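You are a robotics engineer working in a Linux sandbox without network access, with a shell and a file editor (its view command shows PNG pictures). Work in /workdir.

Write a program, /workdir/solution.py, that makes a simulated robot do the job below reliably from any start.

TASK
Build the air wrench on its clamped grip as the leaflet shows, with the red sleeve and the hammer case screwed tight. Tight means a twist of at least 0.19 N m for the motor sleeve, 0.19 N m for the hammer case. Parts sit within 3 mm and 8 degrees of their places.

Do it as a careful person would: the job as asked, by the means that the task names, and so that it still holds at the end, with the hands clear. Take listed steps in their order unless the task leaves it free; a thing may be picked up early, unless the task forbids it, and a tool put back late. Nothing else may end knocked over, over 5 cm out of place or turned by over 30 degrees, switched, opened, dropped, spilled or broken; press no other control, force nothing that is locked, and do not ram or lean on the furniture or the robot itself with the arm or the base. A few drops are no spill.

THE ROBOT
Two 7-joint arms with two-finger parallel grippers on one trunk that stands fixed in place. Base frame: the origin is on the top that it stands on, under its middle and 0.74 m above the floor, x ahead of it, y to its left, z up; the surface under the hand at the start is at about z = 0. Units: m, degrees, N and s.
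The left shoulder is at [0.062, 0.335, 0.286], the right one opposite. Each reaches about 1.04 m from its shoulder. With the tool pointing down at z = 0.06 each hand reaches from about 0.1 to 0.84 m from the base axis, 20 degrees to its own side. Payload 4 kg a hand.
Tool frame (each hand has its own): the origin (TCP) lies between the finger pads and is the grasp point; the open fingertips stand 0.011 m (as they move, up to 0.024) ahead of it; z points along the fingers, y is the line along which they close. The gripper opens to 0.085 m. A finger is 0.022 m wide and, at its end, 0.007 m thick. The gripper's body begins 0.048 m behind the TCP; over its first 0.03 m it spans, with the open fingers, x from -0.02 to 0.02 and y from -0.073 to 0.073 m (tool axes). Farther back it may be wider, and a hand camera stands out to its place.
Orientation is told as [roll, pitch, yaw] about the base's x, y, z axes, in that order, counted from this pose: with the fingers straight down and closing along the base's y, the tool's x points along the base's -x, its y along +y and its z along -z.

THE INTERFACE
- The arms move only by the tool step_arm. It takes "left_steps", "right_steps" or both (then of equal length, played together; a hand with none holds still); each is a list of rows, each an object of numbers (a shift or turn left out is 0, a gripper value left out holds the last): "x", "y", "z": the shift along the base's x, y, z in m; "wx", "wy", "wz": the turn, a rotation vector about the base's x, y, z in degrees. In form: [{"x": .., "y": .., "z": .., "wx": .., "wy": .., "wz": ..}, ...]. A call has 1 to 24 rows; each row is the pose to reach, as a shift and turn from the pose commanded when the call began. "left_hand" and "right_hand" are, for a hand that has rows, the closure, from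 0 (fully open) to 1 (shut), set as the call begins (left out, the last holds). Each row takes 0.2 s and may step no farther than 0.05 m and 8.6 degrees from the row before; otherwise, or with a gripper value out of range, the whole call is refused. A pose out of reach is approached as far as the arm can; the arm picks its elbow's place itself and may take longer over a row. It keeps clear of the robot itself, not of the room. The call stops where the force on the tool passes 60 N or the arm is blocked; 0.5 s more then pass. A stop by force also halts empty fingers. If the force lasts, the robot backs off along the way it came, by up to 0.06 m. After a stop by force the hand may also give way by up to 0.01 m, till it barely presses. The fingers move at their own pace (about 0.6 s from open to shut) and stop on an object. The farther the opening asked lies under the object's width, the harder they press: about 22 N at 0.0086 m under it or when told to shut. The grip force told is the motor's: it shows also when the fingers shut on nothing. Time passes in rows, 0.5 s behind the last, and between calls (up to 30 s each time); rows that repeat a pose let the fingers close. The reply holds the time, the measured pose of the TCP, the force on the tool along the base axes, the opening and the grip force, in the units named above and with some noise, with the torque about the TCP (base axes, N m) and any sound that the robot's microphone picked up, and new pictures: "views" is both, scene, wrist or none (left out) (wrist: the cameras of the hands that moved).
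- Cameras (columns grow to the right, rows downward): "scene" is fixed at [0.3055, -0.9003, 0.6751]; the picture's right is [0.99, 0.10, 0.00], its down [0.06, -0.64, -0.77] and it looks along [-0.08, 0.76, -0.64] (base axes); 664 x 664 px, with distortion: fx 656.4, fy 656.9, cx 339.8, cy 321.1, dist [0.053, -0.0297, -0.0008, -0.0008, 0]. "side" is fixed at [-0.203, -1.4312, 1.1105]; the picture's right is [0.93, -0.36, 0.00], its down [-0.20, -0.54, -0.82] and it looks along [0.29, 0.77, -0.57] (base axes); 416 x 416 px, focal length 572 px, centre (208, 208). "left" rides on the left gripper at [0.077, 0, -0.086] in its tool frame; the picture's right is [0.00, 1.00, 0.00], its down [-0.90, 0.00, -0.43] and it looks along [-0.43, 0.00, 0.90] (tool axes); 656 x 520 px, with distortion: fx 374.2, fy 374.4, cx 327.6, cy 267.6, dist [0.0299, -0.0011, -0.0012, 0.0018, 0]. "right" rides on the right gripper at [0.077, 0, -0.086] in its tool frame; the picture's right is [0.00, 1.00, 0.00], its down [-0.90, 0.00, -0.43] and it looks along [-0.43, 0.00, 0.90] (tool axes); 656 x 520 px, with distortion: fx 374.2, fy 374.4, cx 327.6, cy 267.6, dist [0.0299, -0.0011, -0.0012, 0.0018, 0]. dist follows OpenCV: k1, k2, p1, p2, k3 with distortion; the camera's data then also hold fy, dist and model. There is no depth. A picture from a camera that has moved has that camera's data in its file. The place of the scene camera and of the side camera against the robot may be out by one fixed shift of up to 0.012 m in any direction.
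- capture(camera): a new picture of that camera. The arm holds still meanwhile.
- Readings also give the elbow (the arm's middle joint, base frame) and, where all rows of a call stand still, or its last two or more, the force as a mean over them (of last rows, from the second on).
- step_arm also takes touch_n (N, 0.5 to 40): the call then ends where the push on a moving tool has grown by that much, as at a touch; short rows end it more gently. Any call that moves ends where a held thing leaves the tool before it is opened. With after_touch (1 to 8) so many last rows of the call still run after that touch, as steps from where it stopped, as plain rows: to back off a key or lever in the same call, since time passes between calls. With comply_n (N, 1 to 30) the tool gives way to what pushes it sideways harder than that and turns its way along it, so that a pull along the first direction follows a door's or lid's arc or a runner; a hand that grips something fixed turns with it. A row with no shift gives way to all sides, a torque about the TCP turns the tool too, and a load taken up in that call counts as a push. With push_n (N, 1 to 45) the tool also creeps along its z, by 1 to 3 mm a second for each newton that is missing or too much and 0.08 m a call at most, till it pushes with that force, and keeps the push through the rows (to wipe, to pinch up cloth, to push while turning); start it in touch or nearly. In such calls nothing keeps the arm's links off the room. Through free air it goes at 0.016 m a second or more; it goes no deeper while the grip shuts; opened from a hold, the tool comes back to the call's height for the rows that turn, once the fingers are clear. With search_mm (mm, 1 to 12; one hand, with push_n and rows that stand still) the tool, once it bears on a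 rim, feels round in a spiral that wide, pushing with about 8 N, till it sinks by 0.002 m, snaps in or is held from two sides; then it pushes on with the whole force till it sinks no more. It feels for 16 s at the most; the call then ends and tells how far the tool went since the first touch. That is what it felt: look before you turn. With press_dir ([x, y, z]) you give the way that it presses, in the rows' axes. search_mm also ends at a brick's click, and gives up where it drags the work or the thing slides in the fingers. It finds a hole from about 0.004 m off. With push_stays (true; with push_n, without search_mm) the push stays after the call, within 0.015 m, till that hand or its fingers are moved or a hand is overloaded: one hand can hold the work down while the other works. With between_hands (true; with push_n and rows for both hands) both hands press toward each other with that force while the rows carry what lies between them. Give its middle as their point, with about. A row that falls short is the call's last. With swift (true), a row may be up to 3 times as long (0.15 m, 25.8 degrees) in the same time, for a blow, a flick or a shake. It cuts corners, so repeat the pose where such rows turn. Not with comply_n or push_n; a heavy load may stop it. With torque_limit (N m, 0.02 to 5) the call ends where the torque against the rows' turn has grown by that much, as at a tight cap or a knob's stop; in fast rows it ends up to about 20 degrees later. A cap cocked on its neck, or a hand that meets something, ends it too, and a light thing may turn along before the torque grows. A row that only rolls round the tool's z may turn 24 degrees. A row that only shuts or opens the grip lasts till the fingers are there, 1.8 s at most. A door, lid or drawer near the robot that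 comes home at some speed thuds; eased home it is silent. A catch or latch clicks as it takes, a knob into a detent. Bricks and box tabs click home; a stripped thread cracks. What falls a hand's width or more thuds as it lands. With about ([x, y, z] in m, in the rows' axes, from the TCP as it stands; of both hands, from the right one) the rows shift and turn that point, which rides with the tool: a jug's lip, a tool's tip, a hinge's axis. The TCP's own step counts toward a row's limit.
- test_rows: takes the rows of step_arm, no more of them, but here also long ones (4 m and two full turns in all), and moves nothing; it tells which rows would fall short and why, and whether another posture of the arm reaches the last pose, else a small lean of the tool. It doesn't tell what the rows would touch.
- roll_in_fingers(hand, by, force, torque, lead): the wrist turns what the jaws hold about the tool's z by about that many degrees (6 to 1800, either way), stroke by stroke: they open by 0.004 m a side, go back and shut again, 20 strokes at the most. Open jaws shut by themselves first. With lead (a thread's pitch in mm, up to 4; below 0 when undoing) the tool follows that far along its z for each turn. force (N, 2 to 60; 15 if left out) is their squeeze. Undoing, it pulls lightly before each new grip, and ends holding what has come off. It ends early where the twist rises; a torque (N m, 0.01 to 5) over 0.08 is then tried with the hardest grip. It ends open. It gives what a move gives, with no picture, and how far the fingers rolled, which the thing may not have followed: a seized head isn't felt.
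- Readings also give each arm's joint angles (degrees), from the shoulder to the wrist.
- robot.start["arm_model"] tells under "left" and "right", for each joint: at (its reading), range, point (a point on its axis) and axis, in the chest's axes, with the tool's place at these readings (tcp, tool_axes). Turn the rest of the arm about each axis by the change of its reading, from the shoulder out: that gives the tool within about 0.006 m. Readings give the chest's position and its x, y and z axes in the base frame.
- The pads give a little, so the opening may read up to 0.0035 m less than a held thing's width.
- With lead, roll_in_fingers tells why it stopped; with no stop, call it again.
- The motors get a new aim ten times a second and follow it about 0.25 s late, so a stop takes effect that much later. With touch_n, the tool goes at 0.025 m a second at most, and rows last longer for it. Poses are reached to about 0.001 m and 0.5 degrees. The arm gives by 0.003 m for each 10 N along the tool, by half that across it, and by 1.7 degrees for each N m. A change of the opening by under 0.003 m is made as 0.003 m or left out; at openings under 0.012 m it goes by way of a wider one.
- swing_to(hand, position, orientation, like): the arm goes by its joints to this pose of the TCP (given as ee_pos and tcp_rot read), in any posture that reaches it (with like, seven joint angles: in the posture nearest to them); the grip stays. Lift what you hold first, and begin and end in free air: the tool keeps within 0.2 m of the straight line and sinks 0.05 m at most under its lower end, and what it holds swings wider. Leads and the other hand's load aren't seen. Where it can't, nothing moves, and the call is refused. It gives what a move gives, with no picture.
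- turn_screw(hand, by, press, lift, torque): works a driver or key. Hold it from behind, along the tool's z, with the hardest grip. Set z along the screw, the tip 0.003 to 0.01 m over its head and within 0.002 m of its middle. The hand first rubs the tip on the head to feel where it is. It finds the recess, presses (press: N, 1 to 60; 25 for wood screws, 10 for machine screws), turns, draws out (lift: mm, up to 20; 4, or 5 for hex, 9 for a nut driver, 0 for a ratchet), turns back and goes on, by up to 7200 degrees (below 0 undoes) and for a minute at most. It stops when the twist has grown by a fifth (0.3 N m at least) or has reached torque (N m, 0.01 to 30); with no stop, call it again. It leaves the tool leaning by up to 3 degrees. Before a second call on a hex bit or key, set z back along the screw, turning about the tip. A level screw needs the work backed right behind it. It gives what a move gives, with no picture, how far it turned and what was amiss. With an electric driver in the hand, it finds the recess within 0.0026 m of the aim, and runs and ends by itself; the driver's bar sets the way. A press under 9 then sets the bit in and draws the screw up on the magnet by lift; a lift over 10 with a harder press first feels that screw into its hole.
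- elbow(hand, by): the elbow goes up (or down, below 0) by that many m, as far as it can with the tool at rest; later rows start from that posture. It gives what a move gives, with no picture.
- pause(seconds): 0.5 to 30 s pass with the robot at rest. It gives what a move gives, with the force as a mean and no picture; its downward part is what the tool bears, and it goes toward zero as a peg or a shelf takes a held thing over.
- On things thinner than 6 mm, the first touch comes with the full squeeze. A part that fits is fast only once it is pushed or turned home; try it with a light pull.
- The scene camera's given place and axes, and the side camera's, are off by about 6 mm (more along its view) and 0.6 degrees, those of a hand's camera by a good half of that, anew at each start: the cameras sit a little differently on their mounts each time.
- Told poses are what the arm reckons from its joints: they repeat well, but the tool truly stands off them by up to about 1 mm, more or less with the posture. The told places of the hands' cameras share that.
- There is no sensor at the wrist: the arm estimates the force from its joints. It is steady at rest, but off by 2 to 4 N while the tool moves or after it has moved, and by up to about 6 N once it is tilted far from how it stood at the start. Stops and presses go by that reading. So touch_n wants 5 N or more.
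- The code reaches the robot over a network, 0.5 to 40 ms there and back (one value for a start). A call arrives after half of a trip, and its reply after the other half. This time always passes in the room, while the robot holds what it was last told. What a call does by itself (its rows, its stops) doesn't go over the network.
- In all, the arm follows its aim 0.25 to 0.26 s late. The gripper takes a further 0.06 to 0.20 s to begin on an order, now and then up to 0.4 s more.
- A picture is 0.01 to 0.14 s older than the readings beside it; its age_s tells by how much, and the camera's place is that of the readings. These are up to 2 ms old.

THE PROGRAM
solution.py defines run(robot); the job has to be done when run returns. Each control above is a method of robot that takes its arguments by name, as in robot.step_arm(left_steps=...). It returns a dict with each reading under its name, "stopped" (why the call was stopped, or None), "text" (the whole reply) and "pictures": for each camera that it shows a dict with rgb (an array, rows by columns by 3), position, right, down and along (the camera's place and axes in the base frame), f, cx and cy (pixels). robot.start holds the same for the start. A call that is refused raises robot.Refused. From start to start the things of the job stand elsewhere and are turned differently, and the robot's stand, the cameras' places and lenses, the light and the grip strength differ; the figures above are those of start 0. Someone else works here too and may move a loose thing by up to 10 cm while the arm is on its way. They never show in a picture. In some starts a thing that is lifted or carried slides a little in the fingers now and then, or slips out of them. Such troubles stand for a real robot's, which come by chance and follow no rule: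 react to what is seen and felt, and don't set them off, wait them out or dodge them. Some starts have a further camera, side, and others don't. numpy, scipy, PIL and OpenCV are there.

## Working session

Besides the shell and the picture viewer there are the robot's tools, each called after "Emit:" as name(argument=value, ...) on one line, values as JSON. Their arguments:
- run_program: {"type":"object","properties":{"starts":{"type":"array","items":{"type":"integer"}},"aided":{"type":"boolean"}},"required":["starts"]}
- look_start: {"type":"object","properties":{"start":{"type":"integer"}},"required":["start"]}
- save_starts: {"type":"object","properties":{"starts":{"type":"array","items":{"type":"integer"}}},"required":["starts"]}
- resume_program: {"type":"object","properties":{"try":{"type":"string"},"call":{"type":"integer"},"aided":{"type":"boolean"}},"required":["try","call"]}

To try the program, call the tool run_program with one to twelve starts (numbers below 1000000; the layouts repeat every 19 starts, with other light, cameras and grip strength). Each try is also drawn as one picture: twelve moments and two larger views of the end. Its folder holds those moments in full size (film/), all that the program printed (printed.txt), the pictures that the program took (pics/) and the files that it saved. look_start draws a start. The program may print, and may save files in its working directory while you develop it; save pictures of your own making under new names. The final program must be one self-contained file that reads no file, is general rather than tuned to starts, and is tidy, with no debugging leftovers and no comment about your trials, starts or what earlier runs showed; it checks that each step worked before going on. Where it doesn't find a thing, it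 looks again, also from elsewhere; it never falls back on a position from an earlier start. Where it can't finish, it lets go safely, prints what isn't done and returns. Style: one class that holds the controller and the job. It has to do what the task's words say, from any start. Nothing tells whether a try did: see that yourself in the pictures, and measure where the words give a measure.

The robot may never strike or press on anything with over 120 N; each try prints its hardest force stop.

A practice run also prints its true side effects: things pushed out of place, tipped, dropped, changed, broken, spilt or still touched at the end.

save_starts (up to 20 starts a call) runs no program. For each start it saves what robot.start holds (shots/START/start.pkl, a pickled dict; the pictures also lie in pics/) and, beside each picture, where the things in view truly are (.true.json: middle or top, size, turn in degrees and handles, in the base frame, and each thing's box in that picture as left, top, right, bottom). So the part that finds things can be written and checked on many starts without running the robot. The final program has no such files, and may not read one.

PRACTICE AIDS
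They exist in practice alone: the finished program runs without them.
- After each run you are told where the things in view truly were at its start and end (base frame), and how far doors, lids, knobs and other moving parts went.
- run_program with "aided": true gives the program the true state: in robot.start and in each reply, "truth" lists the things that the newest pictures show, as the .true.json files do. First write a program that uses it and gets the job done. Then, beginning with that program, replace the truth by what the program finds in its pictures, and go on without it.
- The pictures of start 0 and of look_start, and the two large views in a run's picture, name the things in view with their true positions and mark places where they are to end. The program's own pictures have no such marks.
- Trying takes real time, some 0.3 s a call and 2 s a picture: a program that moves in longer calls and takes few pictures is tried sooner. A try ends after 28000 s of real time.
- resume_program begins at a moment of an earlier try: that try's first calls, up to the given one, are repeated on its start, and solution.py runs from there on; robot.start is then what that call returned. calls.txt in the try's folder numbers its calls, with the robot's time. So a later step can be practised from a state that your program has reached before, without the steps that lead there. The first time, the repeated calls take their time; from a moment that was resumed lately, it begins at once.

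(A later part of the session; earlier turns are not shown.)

```bash
cd /workdir && wc -l src/*.py && cat src/50_job.py
```

```text
   176 src/00_base.py
    97 src/10_shapes.py
   137 src/12_kinds.py
    68 src/14_maps.py
    34 src/16_steps.py
   259 src/20_class.py
   196 src/30_vision.py
   257 src/32_find.py
   254 src/40_plan.py
   683 src/50_job.py
  2161 total
    # ------------------------------------------------------- getting to know

    def survey(self):
        """Pictures of the whole bench, by one hand after the other."""
        views = []
        for hand in sorted(HANDS, key=lambda hand: abs(self.aim[hand][1, 3])):
            self.park(hand)
        for hand, (outer, inner) in (("left", (0.26, 0.03)), ("right", (-0.42, -0.2))):
            for x, y, pitch in ((0.51, outer, -20), (0.51, inner, -20), (0.34, inner, 0), (0.34, outer, 0)):
                self.travel(hand, self.station(x, y, pitch=pitch), 0.085 if self.width(hand) < 0.08 else None)
                views.append(self.look(hand))
            self.find_pads(hand, views[-4:])
        return views

    def calibrate(self, hand, grip):
        """Looks at the grip from three rolls of the hand, to fit both its place and the camera's mount."""
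        outward = bearing_of(grip[:3, 3] - self.arm[hand].shoulder) + 180
        views = []
        for roll in (-110, 0, 110):
            self.travel(hand, frame(grip[:3, 3] + [0, 0, 0.14], turn(Z, outward + roll) @ DOWN))
            views.append(self.look(hand))
        grip, residual = self.fit_mount(hand, views, grip)
        self.log("calibrated", hand, grip[:3, 3] / MM, rotvec(grip[:3, :3]), residual)  #D
        if residual > 0.48:
            raise InterruptedError(f"the {hand} camera can't make out the grip")
        self.grip[hand] = frame(grip[:3, 3]) @ spin(bearing_of(grip[:3, 0]))

    def stand_in(self, views):
        """Where one camera is too bright to tell colours, views of its side of the bench by the other."""
        glare = {hand: np.mean([view.soft.max(2) > 250 for view in views if view.hand == hand]) for hand in HANDS}
        worse = max(HANDS, key=glare.get)
        self.dazzled = worse if glare[worse] > 0.22 + glare[other_than(worse)] else None
        self.log("glare", glare["left"], glare["right"])  #D
        sides = {"left": (0.05, 0.28), "right": (-0.18, -0.38), None: ()}
        return [view for y in sides[self.dazzled] for view in self.look_around(np.array([0.31, y, 0]))]

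    def reluctance(self, hand):
        """The cost of calling on a hand that is at rest or sees badly."""
        return 0.3 * (hand in self.parked) + 3 * (hand == self.dazzled)

    def take_stock(self, views):
        self.parts = []
        self.map_room(views)
        self.room[self.room < 0.03] = 0
        self.find_parts(views, around(self.grip["left"][:3, 3], 0.62))
        self.map_room(views)
        places = [y for y in (0.5, 0.44, 0.38, 0.32) if (self.room * around([0.3, y], 0.17)).max() < 0.95]
        self.rest["left"] = self.station(0.4, max(places, default=0.26))
        self.parked.discard("left")
        self.log("stock", [sort.name for sort in self.wanted()])  #D

    def get_ready(self):
        views = self.survey()
        grip = self.find_grip(views)
        if grip is None:
            raise InterruptedError("the grip is not to be seen")
        self.grip = {hand: grip for hand in HANDS}
        self.take_stock(views)
        for hand in ("right", "left"):
            self.calibrate(hand, grip)
        self.take_stock(views + self.stand_in(views))
        return True

    def viewpoints(self, spot, leans, distance):
        """Tool poses that point at a spot from all sides, their cost, and the obstacles that it is judged by.

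        None of them reaches out to the left of what the survey shows.
        """
        yaws, leans = np.array(list(product(range(0, 360, 15), leans))).T
        tools = frame(spot, turn(Z, yaws) @ turn(Y, leans) @ DOWN) @ frame(-Z * distance)
        obstacles = self.obstacles(self.heights() + 0.02)
        cost = self.crowding(tools, finger_skin(0.085, 0.085), obstacles)
        return tools, np.where(apply(tools, HAND_SKIN)[..., 1].max(1) < 0.57, cost, np.inf), obstacles

    def look_around(self, spot):
        """Views of a spot from two or three sides."""
        tools, cost, obstacles = self.viewpoints(spot, (0, 15, 30, -15), 0.2 - min(0.08, spot[2]))
        costs = {hand: self.strain(hand, tools, cost, obstacles) + 2 * self.reluctance(hand) for hand in HANDS}
        hand = min(HANDS, key=lambda hand: np.sort(costs[hand])[:32].clip(None, 12).sum())
        cost, eyes, views = costs[hand], (tools @ self.mount[hand])[:, :3, 3], []
        while len(views) < 3 and np.isfinite(cost.min()):
            best = cost.argmin()
            cost[norm(eyes - eyes[best], axis=1) < 0.09] = np.inf
            with suppress(self.robot.Refused):
                self.travel(hand, tools[best], 0.085 if self.width(hand) < 0.08 else None)
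                views.append(self.look(hand))
        return views

    def seek(self, needed):
        """Looks for what is missing where it was last, and for a needed sort on all of the bench."""
        if self.trail is not None:
            self.traces.update({sort.name: self.trail for sort in self.wanted()})
        start = self.traces.get(needed.name, self.grip["left"][:3, 3]) if self.trail is None else self.trail
        spots = np.mgrid[0.14:0.7:0.17, -0.6:0.43:0.17, :1].reshape(3, -1).T
        spots = sorted(spots[self.room[cells_of(spots)] < 0.2], key=lambda spot: norm(spot - start))
        for spot in [start * [1, 1, 0]] + spots:
            self.log("SEEK", [sort.name for sort in self.wanted()], np.array(spot) / MM)  #D
            self.limit()  #D
            views = self.look_around(spot)
            if views:
                self.verify(views, spot)
                self.find_parts(views, around(spot, 0.19), tumbled=True)
            if any(part.sort is needed for part in self.parts):
                break
        self.trail = None

    def verify(self, views, spot):
        """Strikes off the parts near a spot that these views show not to be where they were."""
        for part in [part for part in self.parts if norm(middle_of(part) - spot) < 0.15]:
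            middle = middle_of(part)
            others = [(p.sort, p.T) for p in self.parts if p is not part] + self.stack("left")
            showing = [view for view in self.views_of(views, middle) if self.in_sight(view, middle[None], others)[0]]
            if len(showing) > 1 and self.settle(part, showing, 0.002, self.turns_for(part, 4))[1] < 0.15:
                self.log("  GONE", part.sort.name, middle / MM)  #D
                self.parts.remove(part)

    def strike_off(self, part, reason):
        """Gives up a part's known place, so that it is looked for anew."""
        self.parts = [other for other in self.parts if other is not part]
        self.phantoms.append(part)
        self.trail = middle_of(part)
        raise InterruptedError(f"the {part.sort.name} {reason}")

    # -------------------------------------------------------------- picking

    def refresh(self, hand, part):
        """Measures a part again from close by, more widely if it isn't quite there; how far it has rolled.

        Of a part that was struck off and then found here again, a faint likeness will do.
        """
        views, score, before = [self.look(hand)], 0.0, part.T
        faint = 0.11 if self.phantoms_at(part) else 0.19
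        for span, within, gain, least in ((0.004, 10, 0, faint), (0.016, 25, 0.08, 0.27), (0.003, 90, 0.015, 0.19)):
            if score < 0.36 or within == 90 and upright(part) and part.sort.period:
                turns = self.turns_for(part, within if upright(part) else within % 90)
                T, merit = self.settle(part, views, span, turns)
                self.log("  seen" if within == 10 else "  wider", part.sort.name, merit, (T[:3, 3] - before[:3, 3]) / MM, rotvec(T[:3, :3] @ before[:3, :3].T))  #D
                if merit > max(score + gain, least):
                    part.T, score = T, merit
        if not score:
            self.strike_off(part, "is not where it was")
        return 0 if upright(part) else rotvec(before[:3, :3].T @ part.T[:3, :3])[2]

    def approach(self, part, pick):
        """Brings the open jaws round a part, as it is seen from close by; the tool's pose for the grasp."""
        hand, planned = pick.hand, part.T @ pick.offset
        out = self.way_out(planned)
        tips = apply(planned, finger_skin(pick.opening, pick.hold.width))
        above = (points_of(part) @ out).max() - (tips @ out).min() + 0.004
        grazes = tips[:, 2].min() < points_of(part)[:, 2].min() + 0.0015
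        part.failures.append((hand, planned[:3, :3]))
        self.travel(hand, shifted(planned, out * above + Z * 0.022), pick.opening)
        roll = self.refresh(hand, part)
        tool = part.T @ spin(-roll) @ pick.offset
        twist = max(norm(rotvec(tool[:3, :3] @ planned[:3, :3].T)), 0 if pick.target else abs(roll))
        if norm((tool - planned)[:3, 3]) > 0.007 or twist > 14:
            part.failures.pop()
            raise InterruptedError(f"the {part.sort.name} has moved")
        self.move(hand, shifted(tool, out * above), 0.01)
        self.trim(hand, shifted(tool, out * above), 0.0006)
        touched = self.nudge(hand, -out * (above - 0.003 * grazes), stride=0.005, touch_n=10)
        if grazes and not touched and self.nudge(hand, -out * 0.006, stride=0.001, touch_n=7):
            self.nudge(hand, out * 0.0005)
        self.log("  at", (self.pose(hand)[:3, 3] - tool[:3, 3]) / MM, grazes, touched)  #D
        if (self.pose(hand)[:3, 3] - tool[:3, 3]) @ out > 0.003:
            self.trail = middle_of(part)
            raise InterruptedError(f"the fingers met something at the {part.sort.name}")
        return tool

    def take(self, part, pick):
        """Grips a part and lifts it. A lying vane may turn out to be held by its faces, not its edges, or so round."""
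        hand, sort, grip = pick.hand, part.sort, pick.hold
        tool = self.approach(part, pick)
        T = inv(tool) @ part.T @ pick.offset @ pick.T
        self.nudge(hand, 0, opening=0)
        if pick.target:
            pick.target.T = pick.target.T @ inv(pick.T) @ T
            if sort is VANE and grip in sort.holds[:2] and (self.width(hand) < 0.007) != (grip.width < 0.007):
                grip, T, pick.target.T = sort.holds[grip is sort.holds[0]], T @ spin(90), pick.target.T @ spin(90)
        slack = inv(self.pose(hand)) @ tool
        T = frame(slack[:3, 3] * [1, 0, 1], turn(Y, rotvec(slack[:3, :3])[1])) @ T
        self.log("  shut", self.width(hand) / MM, slack[:3, 3] / MM, np.array(self.state[hand + "_ft_force"]))  #D
        if not -min(0.003, 0.7 * grip.width) < self.width(hand) - grip.width < 0.0025:
            self.strike_off(part, "is not between the fingers")
        self.parts.remove(part)
        self.held = record(hand=hand, sort=sort, T=T, hold=grip, sure=part.sure, pivot=apply(T, grip.centre))
        if self.nudge(hand, Z * 0.03, stride=0.005, touch_n=20):
            self.nudge(hand, Z * (tool[2, 3] - self.aim[hand][2, 3]))
            self.let_go()
            self.strike_off(part, "doesn't come up")
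        self.drill()  #D

    def limit(self):  #D
        if self.state["time"] > 4500: raise RuntimeError("dev time limit")  #D
  #D
    def drill(self):  #D
        import os, random  #D
        start, held = int(("0" + os.getcwd().split("_start")[-1]) if "_start" in os.getcwd() else 0), self.held  #D
        k = sum(s.done for s in self.steps); rng = random.Random(start * 100 + k); self.drilled = getattr(self, "drilled", set())  #D
        if 1000 <= start < 2000 and k not in self.drilled and rng.random() < 0.45:  #D
            self.drilled.add(k); hand = held.hand; self.held = None  #D
            self.nudge(hand, Z * rng.uniform(0.0, 0.07) + Z * 0.03 * (held.sort is VANE), stride=0.02)  #D
            a = rng.uniform(0, 6.28); by = np.array([math.cos(a), math.sin(a), 0.8]) * rng.uniform(0.005, 0.04)  #D
            self.log("DRILL", held.sort.name)  #D
            self.nudge(hand, by, stride=0.012, opening=max(0.013, held.hold.width + 0.006)); self.nudge(hand, 0, opening=0)  #D
            self.held = held; self.check_hold()  #D

    def let_go(self):
        held, self.held = self.held, None
        self.nudge(held.hand, 0, opening=max(0.013, held.hold.width + 0.008))

    def measure_held(self, views):
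        """Finds out whether the part has slid or pivoted in the fingers; how well the pictures bear that out.

        The first view is the holding hand's own, which alone tells only the larger changes, and none of a slim part.
        """
        held, sort, alone = self.held, self.held.sort, len(views) == 1
        if alone and sort.radius < 0.0085:
            return 1.0
        tool = views[0].tool
        T, jaws, pivot = tool @ held.T, tool[:3, 1], apply(tool, held.pivot)
        along = T[:3, 2] if abs(T[:3, 2] @ jaws) < 0.5 else tool[:3, 2]
        along = unit(along - jaws * (along @ jaws))
        axes, roll = np.c_[np.cross(jaws, along), jaws, along], 2 * bool(sort.period)
        best = self.score(sort, self.fit(sort, T, views, [0.0004, 0.0002, 0.0004, 0.1, 0.7, roll], axes=axes)[0], views)
        least, spread = best + (0.05 if alone else -0.02), [0.0005 if alone else 0.0015, 0.0002, 0.0015, 0.1, 3, roll]
        first = best  #D
        near = product(np.outer((0, 2, 4, 7), unit(jaws * jaws[2] - Z)), (0, -5, 5, -10, 10, -16, 16))
        far = product(np.outer(range(-12, 13, 4), along), range(-36, 37, 6))
        for trials in (near, far):
            for slide, degrees in trials:
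                trial = shifted(turned(T, turn(jaws, degrees), pivot), slide * MM)
                trial = self.fit(sort, trial, views, spread, (3, 2, 1.5), axes)[0]
                score = self.score(sort, trial, views)
                merit = score - abs(degrees) * (0.002 if alone else 0.0005)
                if merit > least:
                    best, least, held.T = score, merit, inv(tool) @ trial
            if best > (0.17 if alone else 0.27):
                break
        self.log("  held", first, len(views))  #D
        if not np.allclose(tool @ held.T, T): self.log("  SLID", best, axes.T @ (apply(tool @ held.T @ inv(T), pivot) - pivot) / MM, axes.T @ rotvec((tool @ held.T)[:3, :3] @ T[:3, :3].T))  #D
        return best

    def set_down(self, target):
        """Lowers the held part till it rests on the bench, and lets it go."""
        hand = self.held.hand
        self.travel(hand, shifted(target.T @ inv(self.held.T), Z * 0.035))
        self.measure_held([self.look(hand)])
        tool = target.T @ inv(self.held.T)
        self.move(hand, shifted(tool, Z * 0.025), 0.01)
        if not self.nudge(hand, -Z * 0.018, stride=0.005, touch_n=9):
            self.nudge(hand, -Z * 0.018, stride=0.0015, touch_n=7)
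        self.log("  down", self.state["stopped"] is not None, (self.pose(hand)[:3, 3] - tool[:3, 3]) / MM, np.array(self.state[hand + "_ft_force"]))  #D
< truncated lines 266-415 >
...inv(self.held.T)
        self.move(hand, shifted(tool, Z * 0.006), 0.008)
        self.trim(hand, tool, 0.0003)
        for twist in (0, 0, 4, -8) if step.sort.period else (0, 0, 0):
            if twist:
                self.move(hand, shifted(turned(self.aim[hand], turn(Z, twist), seat[:3, 3]), Z * 0.002))
            self.nudge(hand, -Z * (self.level() - step.free + 0.004 * step.bears), stride=0.003, touch_n=8)
            self.log("  in", self.state["stopped"] is not None, self.level() / MM, "want", step.free / MM, (self.pose(hand)[:2, 3] - tool[:2, 3]) / MM, np.array(self.state[hand + "_ft_force"]))  #D
            if slanting and self.level() > step.entry - 0.008:
                break
            if self.level() > step.free + 0.0025:
                self.look(hand)  #D
                self.feel(hand)
            if self.level() < step.free + 0.0025:
                if not step.bears and self.level() < step.free - 0.001:
                    self.nudge(hand, Z * (step.free - self.level()), stride=0.003)
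                return True
            if norm((self.aim[hand] - tool)[:2, 3]) > 0.003:
                break
        return False

    def roll(self, hand, by, lead, **options):
        """Turns what the jaws hold along its thread; the turns made, and whether the twist rose to what is asked."""
        self.state = self.robot.roll_in_fingers(hand=hand, by=by, force=15, lead=lead, **options)
        self.aim[hand] = self.pose(hand)
        self.log("  screw", self.pose(hand)[2, 3] / MM, self.state["stopped"], self.state["fingers rolled"], [v for k, v in self.state.items() if "sound" in k])  #D
        return abs(self.state["fingers rolled"]) / 360, "torque asked for" in (self.state["stopped"] or "")

    def comes_off(self, held, place):
        """Grips a part again at the place where it was let go, and tries it with a light pull."""
        self.move(held.hand, frame(place, self.aim[held.hand][:3, :3]), 0.003, touch_n=10)
        self.nudge(held.hand, 0, opening=0)
        self.held = held
        if not self.nudge(held.hand, Z * 0.015, stride=0.002, touch_n=12):
            return True
        self.move(held.hand, frame(place, self.aim[held.hand][:3, :3]), 0.003)
        self.let_go()
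        return False

    def screw(self, step):
        """Screws the held part down till the twist is well over what is asked, after all the turns of its thread.

        A part that comes tight too soon is undone. One that its thread doesn't take is the wrong way round.
        """
        held, hand, total = self.held, self.held.hand, 0
        place, sunk = self.aim[hand][:3, 3], self.level() < step.free - 0.0015
        self.held = None
        for call in range(5):
            turns, tight = self.roll(hand, 1800, step.lead, torque=TIGHT)
            total += turns
            if tight and total * step.lead * MM > 0.7 * (step.free - step.seat[2, 3]):
                return
            if tight:
                self.roll(hand, -360 * total - 90, -step.lead)
            if (tight or sunk or call) and self.comes_off(held, place):
                self.draw_out(step)
                if held.sort.reversible and not tight:
                    held.T, held.sure = end_for_end(held.sort, held.T), True
                raise InterruptedError(f"the thread doesn't take the {held.sort.name}")
        raise RuntimeError(f"the {held.sort.name} doesn't come tight")

    def twist_test(self, hand, step):  #D
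        import os  #D
        if not os.getcwd().endswith("900001"): return  #D
        for torque in (0.45, 0.6, 0.8, 1.1):  #D
            self.log("  LADDER", torque); self.roll(hand, 180, step.lead, torque=torque); self.log("  ", self.state["text"][-300:].replace("\n", " | "))  #D
            self.nudge(hand, 0, opening=0); A = self.aim[hand]  #D
            for k in (0, 0, 0.6, 1.2, 1.6, 2, 2.5, 3, 4, 6):  #D
                self.move(hand, turned(A, turn(Z, k), A[:3, 3])); r = self.robot.pause(seconds=0.6); self.state = {**self.state, **r}  #D
                self.log("  TWIST", step.sort.name, k, "%.2f" % rotvec(self.pose(hand)[:3, :3] @ A[:3, :3].T)[2], "%.2f" % self.state[hand + "_wrist_torque"][2])  #D
        self.roll(hand, 180, step.lead, torque=TIGHT)  #D
  #D
    def draw_out(self, step):
        self.nudge(self.held.hand, Z * (step.entry + 0.025 - self.level()), stride=0.005, touch_n=25)

    def top_of(self, step):
        return apply(self.grip["left"] @ step.seat, Z * step.sort.height)

    def colour_on_top(self, sort, T, views, screens):
        """The share of a part's top face that shows its colour, and not a dark hole."""
        way, radius = sort.ways[0], norm(sort.skin[:, :2], axis=1) / MM
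        on_top = (sort.skin[:, 2] > sort.height - 1e-5) & (radius < way.ring[0]) & (radius > way.ring[1])
        top, shown, seen = apply(T, sort.skin[on_top]), 0, 5
        for view in views:
            lit = view.soft.max(2) > 0.4 * np.median(view.soft)
            coloured = self.material(view, [*way.material.split(), "wood"]) & lit
            clear, coloured = (sample(image, self.project(view, top)[None], cv2.INTER_NEAREST)[0]
                               * self.in_sight(view, top, screens) for image in (view.clear, coloured & view.clear))
            shown, seen = shown + coloured.sum(), seen + clear.sum()
        return shown / seen

    def proud(self, step, views, least):
        """How far a part stands over its seat in these views; None if they don't show it with this score."""
        if not views:
            return None
        seat, screens = self.grip[views[0].hand] @ step.seat, self.stack(views[0].hand, step)
        rises = np.arange(-2, 32) * MM
        trials = [self.align(step.sort, shifted(seat, Z * rise), views, 0.0008, 0.0004, screens) for rise in rises]
        scores = np.array([score for _, score in trials])
        raised = scores.max() > max(scores[:5].max() + 0.05, 0.26)
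        best = scores.argmax() if raised else scores[:5].argmax()
        colour = step.bears or self.colour_on_top(step.sort, trials[best][0], views, screens)
        self.log("  check", scores[:5].max(), rises[scores[:5].argmax()] / MM, "else", scores[6:].max(), rises[6 + scores[6:].argmax()] / MM, "colour", colour)  #D
        return rises[best] * raised if scores[best] > least and colour > 0.1 else None

    def back_off(self, hand):
        """Raises the hand over the work and opens it."""
        top = max(0.1, *(self.top_of(step)[2] for step in self.steps if step.done))
        self.nudge(hand, Z * max(0.02, top + 0.05 - self.aim[hand][2, 3]), stride=0.012)
        self.nudge(hand, 0, opening=max(0.05, self.width(hand)))

    def glance(self, hand):
        """Two views of the work from over it."""
        first = self.look(hand)
        across = self.aim[hand][:3, 1] * [1, 1, 0]
        self.nudge(hand, across * math.copysign(0.045, across @ ([0.4, 0, 0] - self.aim[hand][:3, 3])), stride=0.025)
        return [first, self.look(hand)]

    def press(self, hand, step, rise, tool):
        """Presses a part home with the fingertips, from over the pose in which the tool let it go."""
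        opening = max(0.0, step.sort.holds[0].width - 0.011)
        top = self.top_of(step)[2] + fingertip(opening)
        self.move(hand, frame([*tool[:2, 3], top + rise + 0.015], tool[:3, :3]), 0.01, opening)
        self.nudge(hand, -Z * (rise + 0.018), stride=0.002, touch_n=8)
        self.log("  PRESS", rise / MM, (self.pose(hand)[2, 3] - top) / MM)  #D
        self.back_off(hand)

    def confirm(self, hand, step, tool):
        """Sees that a part that was let go sits; one that stands proud is pressed home, or else is loose again.

        One that was felt to go in but can't be made out there counts as seated, unless it is seen to lie about.
        """
        rise = self.proud(step, self.glance(hand), 0.17)
        if rise and step.pitches == (0,):
            self.press(hand, step, rise, tool)
            rise = self.proud(step, self.glance(hand), 0.17)
        if rise == 0:
            return
        views, known = self.look_around(self.top_of(step)), len(self.parts)
        rise = self.proud(step, views, 0.17)
        step.done = rise == 0
        if rise:
            self.parts.append(loose_part(step.sort, shifted(self.grip[hand] @ step.seat, Z * rise)))
        elif rise is None and views:
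            self.find_parts(views, around(self.top_of(step), 0.19), tumbled=True)
            self.parts[known:] = [part for part in self.parts[known:] if part.sort is step.sort and part.score > 0.33]
        step.done = len(self.parts) == known
        if not step.done:
            raise InterruptedError(f"the {step.sort.name} doesn't sit in its place")

    def insert(self, step):
        """Builds the held part in, and sees that it sits."""
        hand = self.held.hand
        for attempt in range(3):
            if self.feed(step, self.line_up(step, attempt or step.pitches != (0,))):
                break
            self.draw_out(step)
        else:
            raise InterruptedError(f"the {step.sort.name} doesn't go in")
        if step.lead:
            self.screw(step)
            self.twist_test(hand, step)  #D
        else:
            self.let_go()
        step.done, tool = True, self.aim[hand]
        self.back_off(hand)
        if not step.lead:
            self.confirm(hand, step, tool)

    def square_up(self):
        """Turns the anvil back by its square drive if the case has dragged it round; whether it stood in line."""
        step = next(step for step in self.steps if step.sort is ANVIL)
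        views = self.look_around(self.top_of(step))
        if not views:
            raise InterruptedError("the anvil is out of sight")
        hand, drive = views[0].hand, ANVIL.holds[2]
        seat, screens = self.grip[hand] @ step.seat, self.stack(hand, step)
        trials = {degrees: self.align(ANVIL, seat @ spin(degrees), views, 0.002, 0.0004, screens)
                  for degrees in range(-70, 20, 2)}
        off = max(trials, key=lambda degrees: trials[degrees][1])
        self.log("SQUARE", hand, off, trials[off][1], trials[0][1], (trials[off][0][:3, 3] - seat[:3, 3]) / MM)  #D
        if abs(off) <= 4 or trials[off][1] < trials[0][1] + 0.015:
            return True
        tools = trials[off][0] @ spin(np.arange(0, 360, 90)) @ frame(drive.centre, DOWN)
        tools = shifted(tools, Z * (fingertip(drive.width) - drive.depth))
        tool = tools[self.postures(hand, tools)[1].argmax()]
        self.travel(hand, shifted(tool, Z * 0.03), 0.03)
        self.trim(hand, tool, 0.0006)
        if not self.nudge(hand, -Z * 0.03, stride=0.005, touch_n=10):
            self.nudge(hand, 0, opening=0)
            self.log("  shut", self.width(hand) / MM, np.array(self.state[hand + "_ft_force"]))  #D
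            self.move(hand, turned(self.aim[hand], turn(Z, -off), tool[:3, 3]))
            self.log("  turned", np.array(self.state[hand + "_wrist_torque"]) * 100, np.array(self.state[hand + "_ft_force"]))  #D
            self.nudge(hand, 0, opening=0.03)
        self.back_off(hand)
        raise InterruptedError("the anvil stood out of line")

    def carry_out(self, part, pick, step):
        self.log("PICK", part.sort.name, math.degrees(math.acos(np.clip(part.T[2, 2], -1, 1))), middle_of(part) / MM, pick.hand, pick.hold.width / MM, pick.grasp, pick.cost, pick.opening / MM, pick.target and middle_of(pick.target) / MM)  #D
        self.take(part, pick)
        if pick.target:
            self.set_down(pick.target)
        else:
            self.insert(step)

    def advance(self, step):
        """One pick towards a step, unless its part has dropped into its place; whether the step is done."""
        self.limit()  #D
        top = self.top_of(step)
        if not (step.done or step.lead or self.trail is None) and norm((self.trail - top)[:2]) < 0.012:
            if self.proud(step, self.look_around(top), 0.28) == 0:
                step.done, self.trail = True, None
        if not step.done:
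            self.carry_out(*self.choose(step), step)
        return step.done

    def recover(self):
        """After a mishap: the hands go up, an empty one opening first, and what is still held is put down.

        A hand that is at the end of its reach, or that the robot itself is in the way of, makes for the open bench.
        """
        cornered = "would meet" in self.state["text"]
        for hand in HANDS:
            if hand not in self.parked:
                if not (self.held and self.held.hand == hand) and self.width(hand) < 0.08:
                    closure = max(0.0, 0.85 - self.width(hand) / 0.085)
                    self.state = self.robot.step_arm(**{hand + "_steps": [{"z": 0.0}], hand + "_hand": closure})
                if cornered or abs(self.joints(hand)[0, 3]) < 30:
                    aside = unit((self.arm[hand].shoulder + 0.4 * X - self.aim[hand][:3, 3]) * [1, 1, 0])
                    self.nudge(hand, aside * 0.04 + Z * 0.025, stride=0.005, touch_n=12)
                if self.aim[hand][2, 3] < 0.26:
                    self.nudge(hand, Z * 0.04, stride=0.01)
        if self.held:
            self.put_away()

    def persist(self, action, attempts):
        """Repeats an action, recovering from each mishap, till it tells that it is done."""
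        mishap = None
        for _ in range(attempts):
            try:
                if mishap:
                    self.recover()
                    mishap = None
                if action():
                    return
            except (InterruptedError, self.robot.Refused) as trouble:
                mishap = trouble
                self.log("MISHAP", mishap)  #D
                print("Trying again:", mishap)
        raise RuntimeError(str(mishap or "no attempt led anywhere"))

    def withdraw(self):
        for hand in sorted(HANDS, key=lambda hand: hand in self.parked):
            self.park(hand)
        return True

    def skew(self, step, sign):  #D
        import os  #D
        if step.sort is ANVIL and "_start12" in os.getcwd(): step.seat = step.seat @ spin(-sign * (8 + 5 * (int(os.getcwd()[-2:]) % 10)))  #D
  #D
    def build(self):
        try:
            self.persist(self.get_ready, 3)
            self.persist(self.make_room, 12)
            for step in self.steps:
                self.skew(step, 1)  #D
                self.persist(lambda: self.advance(step), 24)
                self.skew(step, -1)  #D
            self.persist(self.square_up, 4)
        except RuntimeError as reason:
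            self.log("FAILED", reason)  #D
            left = ", ".join(step.sort.name for step in self.steps if not step.done) or "nothing"
            print(f"Gave up: {reason}. Not built in: {left}.")
        try:
            self.persist(lambda: self.put_away() if self.held else self.withdraw(), 4)
        except RuntimeError as reason:
            print("The hands are not clear:", reason)


def run(robot):
    Builder(robot).build()
```

```bash
cd /workdir && sed -n 262,420p src/50_job.py
```

```text
            for target in self.free_places(held, held.sort, way, obstacles)[:1]:
                self.set_down(target)
                return
        raise RuntimeError(f"there is no place for the {held.sort.name}")

    def rake(self, part):
        """Draws a low part that no grasp reaches out into the open; whether there was a way to."""
        low = np.ptp(points_of(part)[:, 2]) < 0.02 and middle_of(part)[2] < 0.03
        shut_in = not self.picks(part, self.scene_for(part).bench, part.sort.holds, np.zeros_like)
        shut_in = shut_in or self.force_rake(part)  #D
        stroke = low and shut_in and self.raking(part)
        if not stroke:
            return False
        hand = stroke.hand
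        self.log("RAKE", part.sort.name, middle_of(part) / MM, hand, stroke.cost, stroke.way / MM, stroke.tool[:3, 3] / MM, stroke.tool[:3, 2])  #D
        self.nudge(hand, 0, opening=0)
        self.travel(hand, shifted(stroke.tool, Z * 0.03))
        self.look(hand)  #D
        self.nudge(hand, -Z * 0.036, stride=0.002, touch_n=7)
        self.log("  on", (self.pose(hand)[:3, 3] - stroke.tool[:3, 3]) / MM, np.array(self.state[hand + "_ft_force"]))  #D
        rows = self.rows(hand, self.between(self.aim[hand], shifted(self.aim[hand], stroke.way), 0.004))
        self.state = self.robot.step_arm(**{hand + "_steps": rows}, push_n=8, press_dir=[0, 0, -1])
        self.aim[hand] = self.pose(hand)
        self.log("  drawn", (self.pose(hand)[:3, 3] - stroke.tool[:3, 3]) / MM, np.array(self.state[hand + "_ft_force"]), self.state["stopped"])  #D
        self.nudge(hand, Z * 0.03, stride=0.005)
        return True

    def force_rake(self, part):  #D
        import os  #D
        return "_start12" in os.getcwd() and not upright(part) and not part.laid_out and np.ptp(points_of(part)[:, 2]) < 0.02 and sum(s.done for s in self.steps) not in self.__dict__.setdefault("raked", set())  #D
  #D
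    def choose(self, step):
        """The part to take next and how: one for this step, or else one that is in its way."""
        if self.trail is not None or not any(part.sort is step.sort for part in self.parts):
            self.seek(step.sort)
        parts = [part for part in self.parts if part.sort is step.sort]
        if not parts:
            doubted, self.phantoms = any(phantom.sort is step.sort for phantom in self.phantoms), []
            raise (InterruptedError if doubted else RuntimeError)(f"the {step.sort.name} is nowhere to be seen")
        for part in parts:  #D
            if self.force_rake(part) and self.rake(part): self.raked.add(sum(s.done for s in self.steps)); self.strike_off(part, "was raked")  #D
        options = [(part, pick) for part in parts for pick in [self.best_plan(part, step)] if pick]
        if options:
            return min(options, key=lambda option: option[0].doubt + option[1].cost)
        if self.phantoms_at(parts[0]) and not self.rake(parts[0]):
            places = np.array([middle_of(parts[0]), self.grip["left"][:3, 3]])[:, :2]
            nearness = [(norm(middle_of(part)[:2] - places, axis=1).min() - part.sort.radius, part)
                        for part in self.parts if part not in parts and not part.laid_out]
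            for distance, part in sorted(nearness, key=lambda pair: pair[0])[:4]:
                pick = distance < 0.12 and self.clearing(part)
                if pick:
                    return part, pick
        self.strike_off(parts[0], "can't be reached")

    def make_room(self):
        """Moves off a part that the growing work would shut in; whether there is none left."""
        grip = self.grip["left"]
        for part in self.parts:
            if norm((middle_of(part) - grip[:3, 3])[:2]) < 0.1 + part.sort.radius and not part.laid_out:
                last = max(k for k, step in enumerate(self.steps) if step.sort is part.sort)
                work = [(GRIP, grip)] + [(step.sort, grip @ step.seat) for step in self.steps[:last]]
                obstacles = self.obstacles(self.heights(part, work), self.bench)
                picks = self.picks(part, obstacles, part.sort.holds[:1], np.zeros_like)
                pick = (not picks or picks[0].cost > 3) and self.clearing(part)
                if pick:
                    self.carry_out(part, pick, None)
                    return False
        return True

    # ------------------------------------------------------------- building

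    def level(self):
        """How high the held part stands in the grip's frame."""
        return (inv(self.grip[self.held.hand]) @ self.pose(self.held.hand) @ self.held.T)[2, 3]

    def sight(self, view, step):
        """Measures the part that the next one goes into; how far it stands from where it was taken to be."""
        host, hand = step.host, self.held.hand
        body, T = (host.sort, self.grip[hand] @ host.seat) if host else (GRIP, self.grip[hand])
        screens = self.stack(hand, host)[not host:] + [(self.held.sort, self.pose(hand) @ self.held.T)]
        turns = step.rides and view.hand == hand
        spread = [0.001, 0.001, 0, 0, 0, 3 * turns] if view.hand == hand else [0.002, 0.002, 0.002, 0, 0, 0]
        found, match = self.fit(body, T, [view], spread, (4, 3, 2, 1.5, 1.5), screens=screens)
        self.log("  sight", match, (found[:3, 3] - T[:3, 3]) / MM, rotvec(found[:3, :3] @ T[:3, :3].T))  #D
        if match < 0.25:
            return np.zeros(3)
        for other in self.steps * turns:
            if other is host or other.rides and other.host is host:
                other.seat = spin(rotvec(found[:3, :3] @ T[:3, :3].T)[2]) @ other.seat
        return found[:3, 3] - T[:3, 3]

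    def watch(self, step, offset):
        """The other hand's view of the held part from the side, if it can get one, in the holding hand's terms."""
        holder, hand = self.held.hand, other_than(self.held.hand)
        tool = self.pose(holder)
        spot = apply(tool @ self.held.T, Z * self.held.sort.height / 3)
        tools, cost, obstacles = self.viewpoints(spot, (-55, -45, -35, 45, 55), 0.16)
        squint = 1 - abs(unit((tools @ self.mount[hand])[:, :3, 3] - spot) @ tool[:3, 1])
        apart = self.distance_to(holder, apply(tools, HAND_SKIN[::2])).min(1) > 0.104
        cost = self.strain(hand, tools, np.where(apart & (squint < 0.55), cost + 14 * squint, np.inf), obstacles, tool)
        self.log("  watch", cost.min(), squint[cost.argmin()])  #D
        if not np.isfinite(cost.min()):
            return []
        self.cross(hand, tools[cost.argmin()], 0.085 if self.width(hand) < 0.08 else None)
        view = self.look(hand)
        self.park(hand)
        view.tool = self.grip[holder] @ inv(self.grip[hand]) @ view.tool
        view.tool = shifted(view.tool, offset - self.sight(view, step))
        return [view]

    def line_up(self, step, doubtful):
        """Brings the held part over its place and measures both, in doubt from the side too; the seat's pose."""
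        held, hand = self.held, self.held.hand
        obstacles = self.obstacles(self.heights(None, self.stack("left")[:1]) * self.off_axis())
        for _ in range(3):
            cost, symmetry = self.best_seat(held, step, obstacles)
            if not np.isfinite(cost):
                break
            before, seat = held.T, self.grip[hand] @ step.seat @ symmetry
            self.travel(hand, shifted(seat, Z * (step.entry + 0.025 - step.seat[2, 3])) @ inv(held.T))
            views = [self.look(hand)]
            offset = self.sight(views[0], step)
            if doubtful or self.measure_held(views) < 0.17:
                held.T = before
                if self.measure_held(views + self.watch(step, offset)) < 0.1:
                    break
            if norm(rotvec(held.T[:3, :3] @ before[:3, :3].T)) < 8:
                return shifted(self.grip[hand] @ step.seat @ symmetry, offset)
        raise InterruptedError(f"the {held.sort.name} sits awry in the fingers")

    def feel(self, hand):
        """Presses down and feels round for the way in."""
        self.state = self.robot.step_arm(**{hand + "_steps": [{"z": 0.0}] * 3}, push_n=10, search_mm=2.5,
                                         press_dir=[0, 0, -1])
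        self.aim[hand] = self.pose(hand)
        self.log("  search", self.level() / MM, self.state["stopped"], self.state["text"][-100:])  #D
        self.check_hold()

    def feed(self, step, seat):
        """Lowers the held part into its place, feeling for the way where it meets an edge; whether it got there."""
        hand, slanting = self.held.hand, abs(self.held.T[2, 2]) < 0.9
        tool = shifted(seat, Z * (step.entry - step.seat[2, 3])) @ inv(self.held.T)
        self.move(hand, shifted(tool, Z * 0.006), 0.008)
        self.trim(hand, tool, 0.0003)
        for twist in (0, 0, 4, -8) if step.sort.period else (0, 0, 0):
            if twist:
                self.move(hand, shifted(turned(self.aim[hand], turn(Z, twist), seat[:3, 3]), Z * 0.002))
            self.nudge(hand, -Z * (self.level() - step.free + 0.004 * step.bears), stride=0.003, touch_n=8)
            self.log("  in", self.state["stopped"] is not None, self.level() / MM, "want", step.free / MM, (self.pose(hand)[:2, 3] - tool[:2, 3]) / MM, np.array(self.state[hand + "_ft_force"]))  #D
            if slanting and self.level() > step.entry - 0.008:
                break
            if self.level() > step.free + 0.0025:
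                self.look(hand)  #D
                self.feel(hand)
            if self.level() < step.free + 0.0025:
                if not step.bears and self.level() < step.free - 0.001:
                    self.nudge(hand, Z * (step.free - self.level()), stride=0.003)
                return True
            if norm((self.aim[hand] - tool)[:2, 3]) > 0.003:
```

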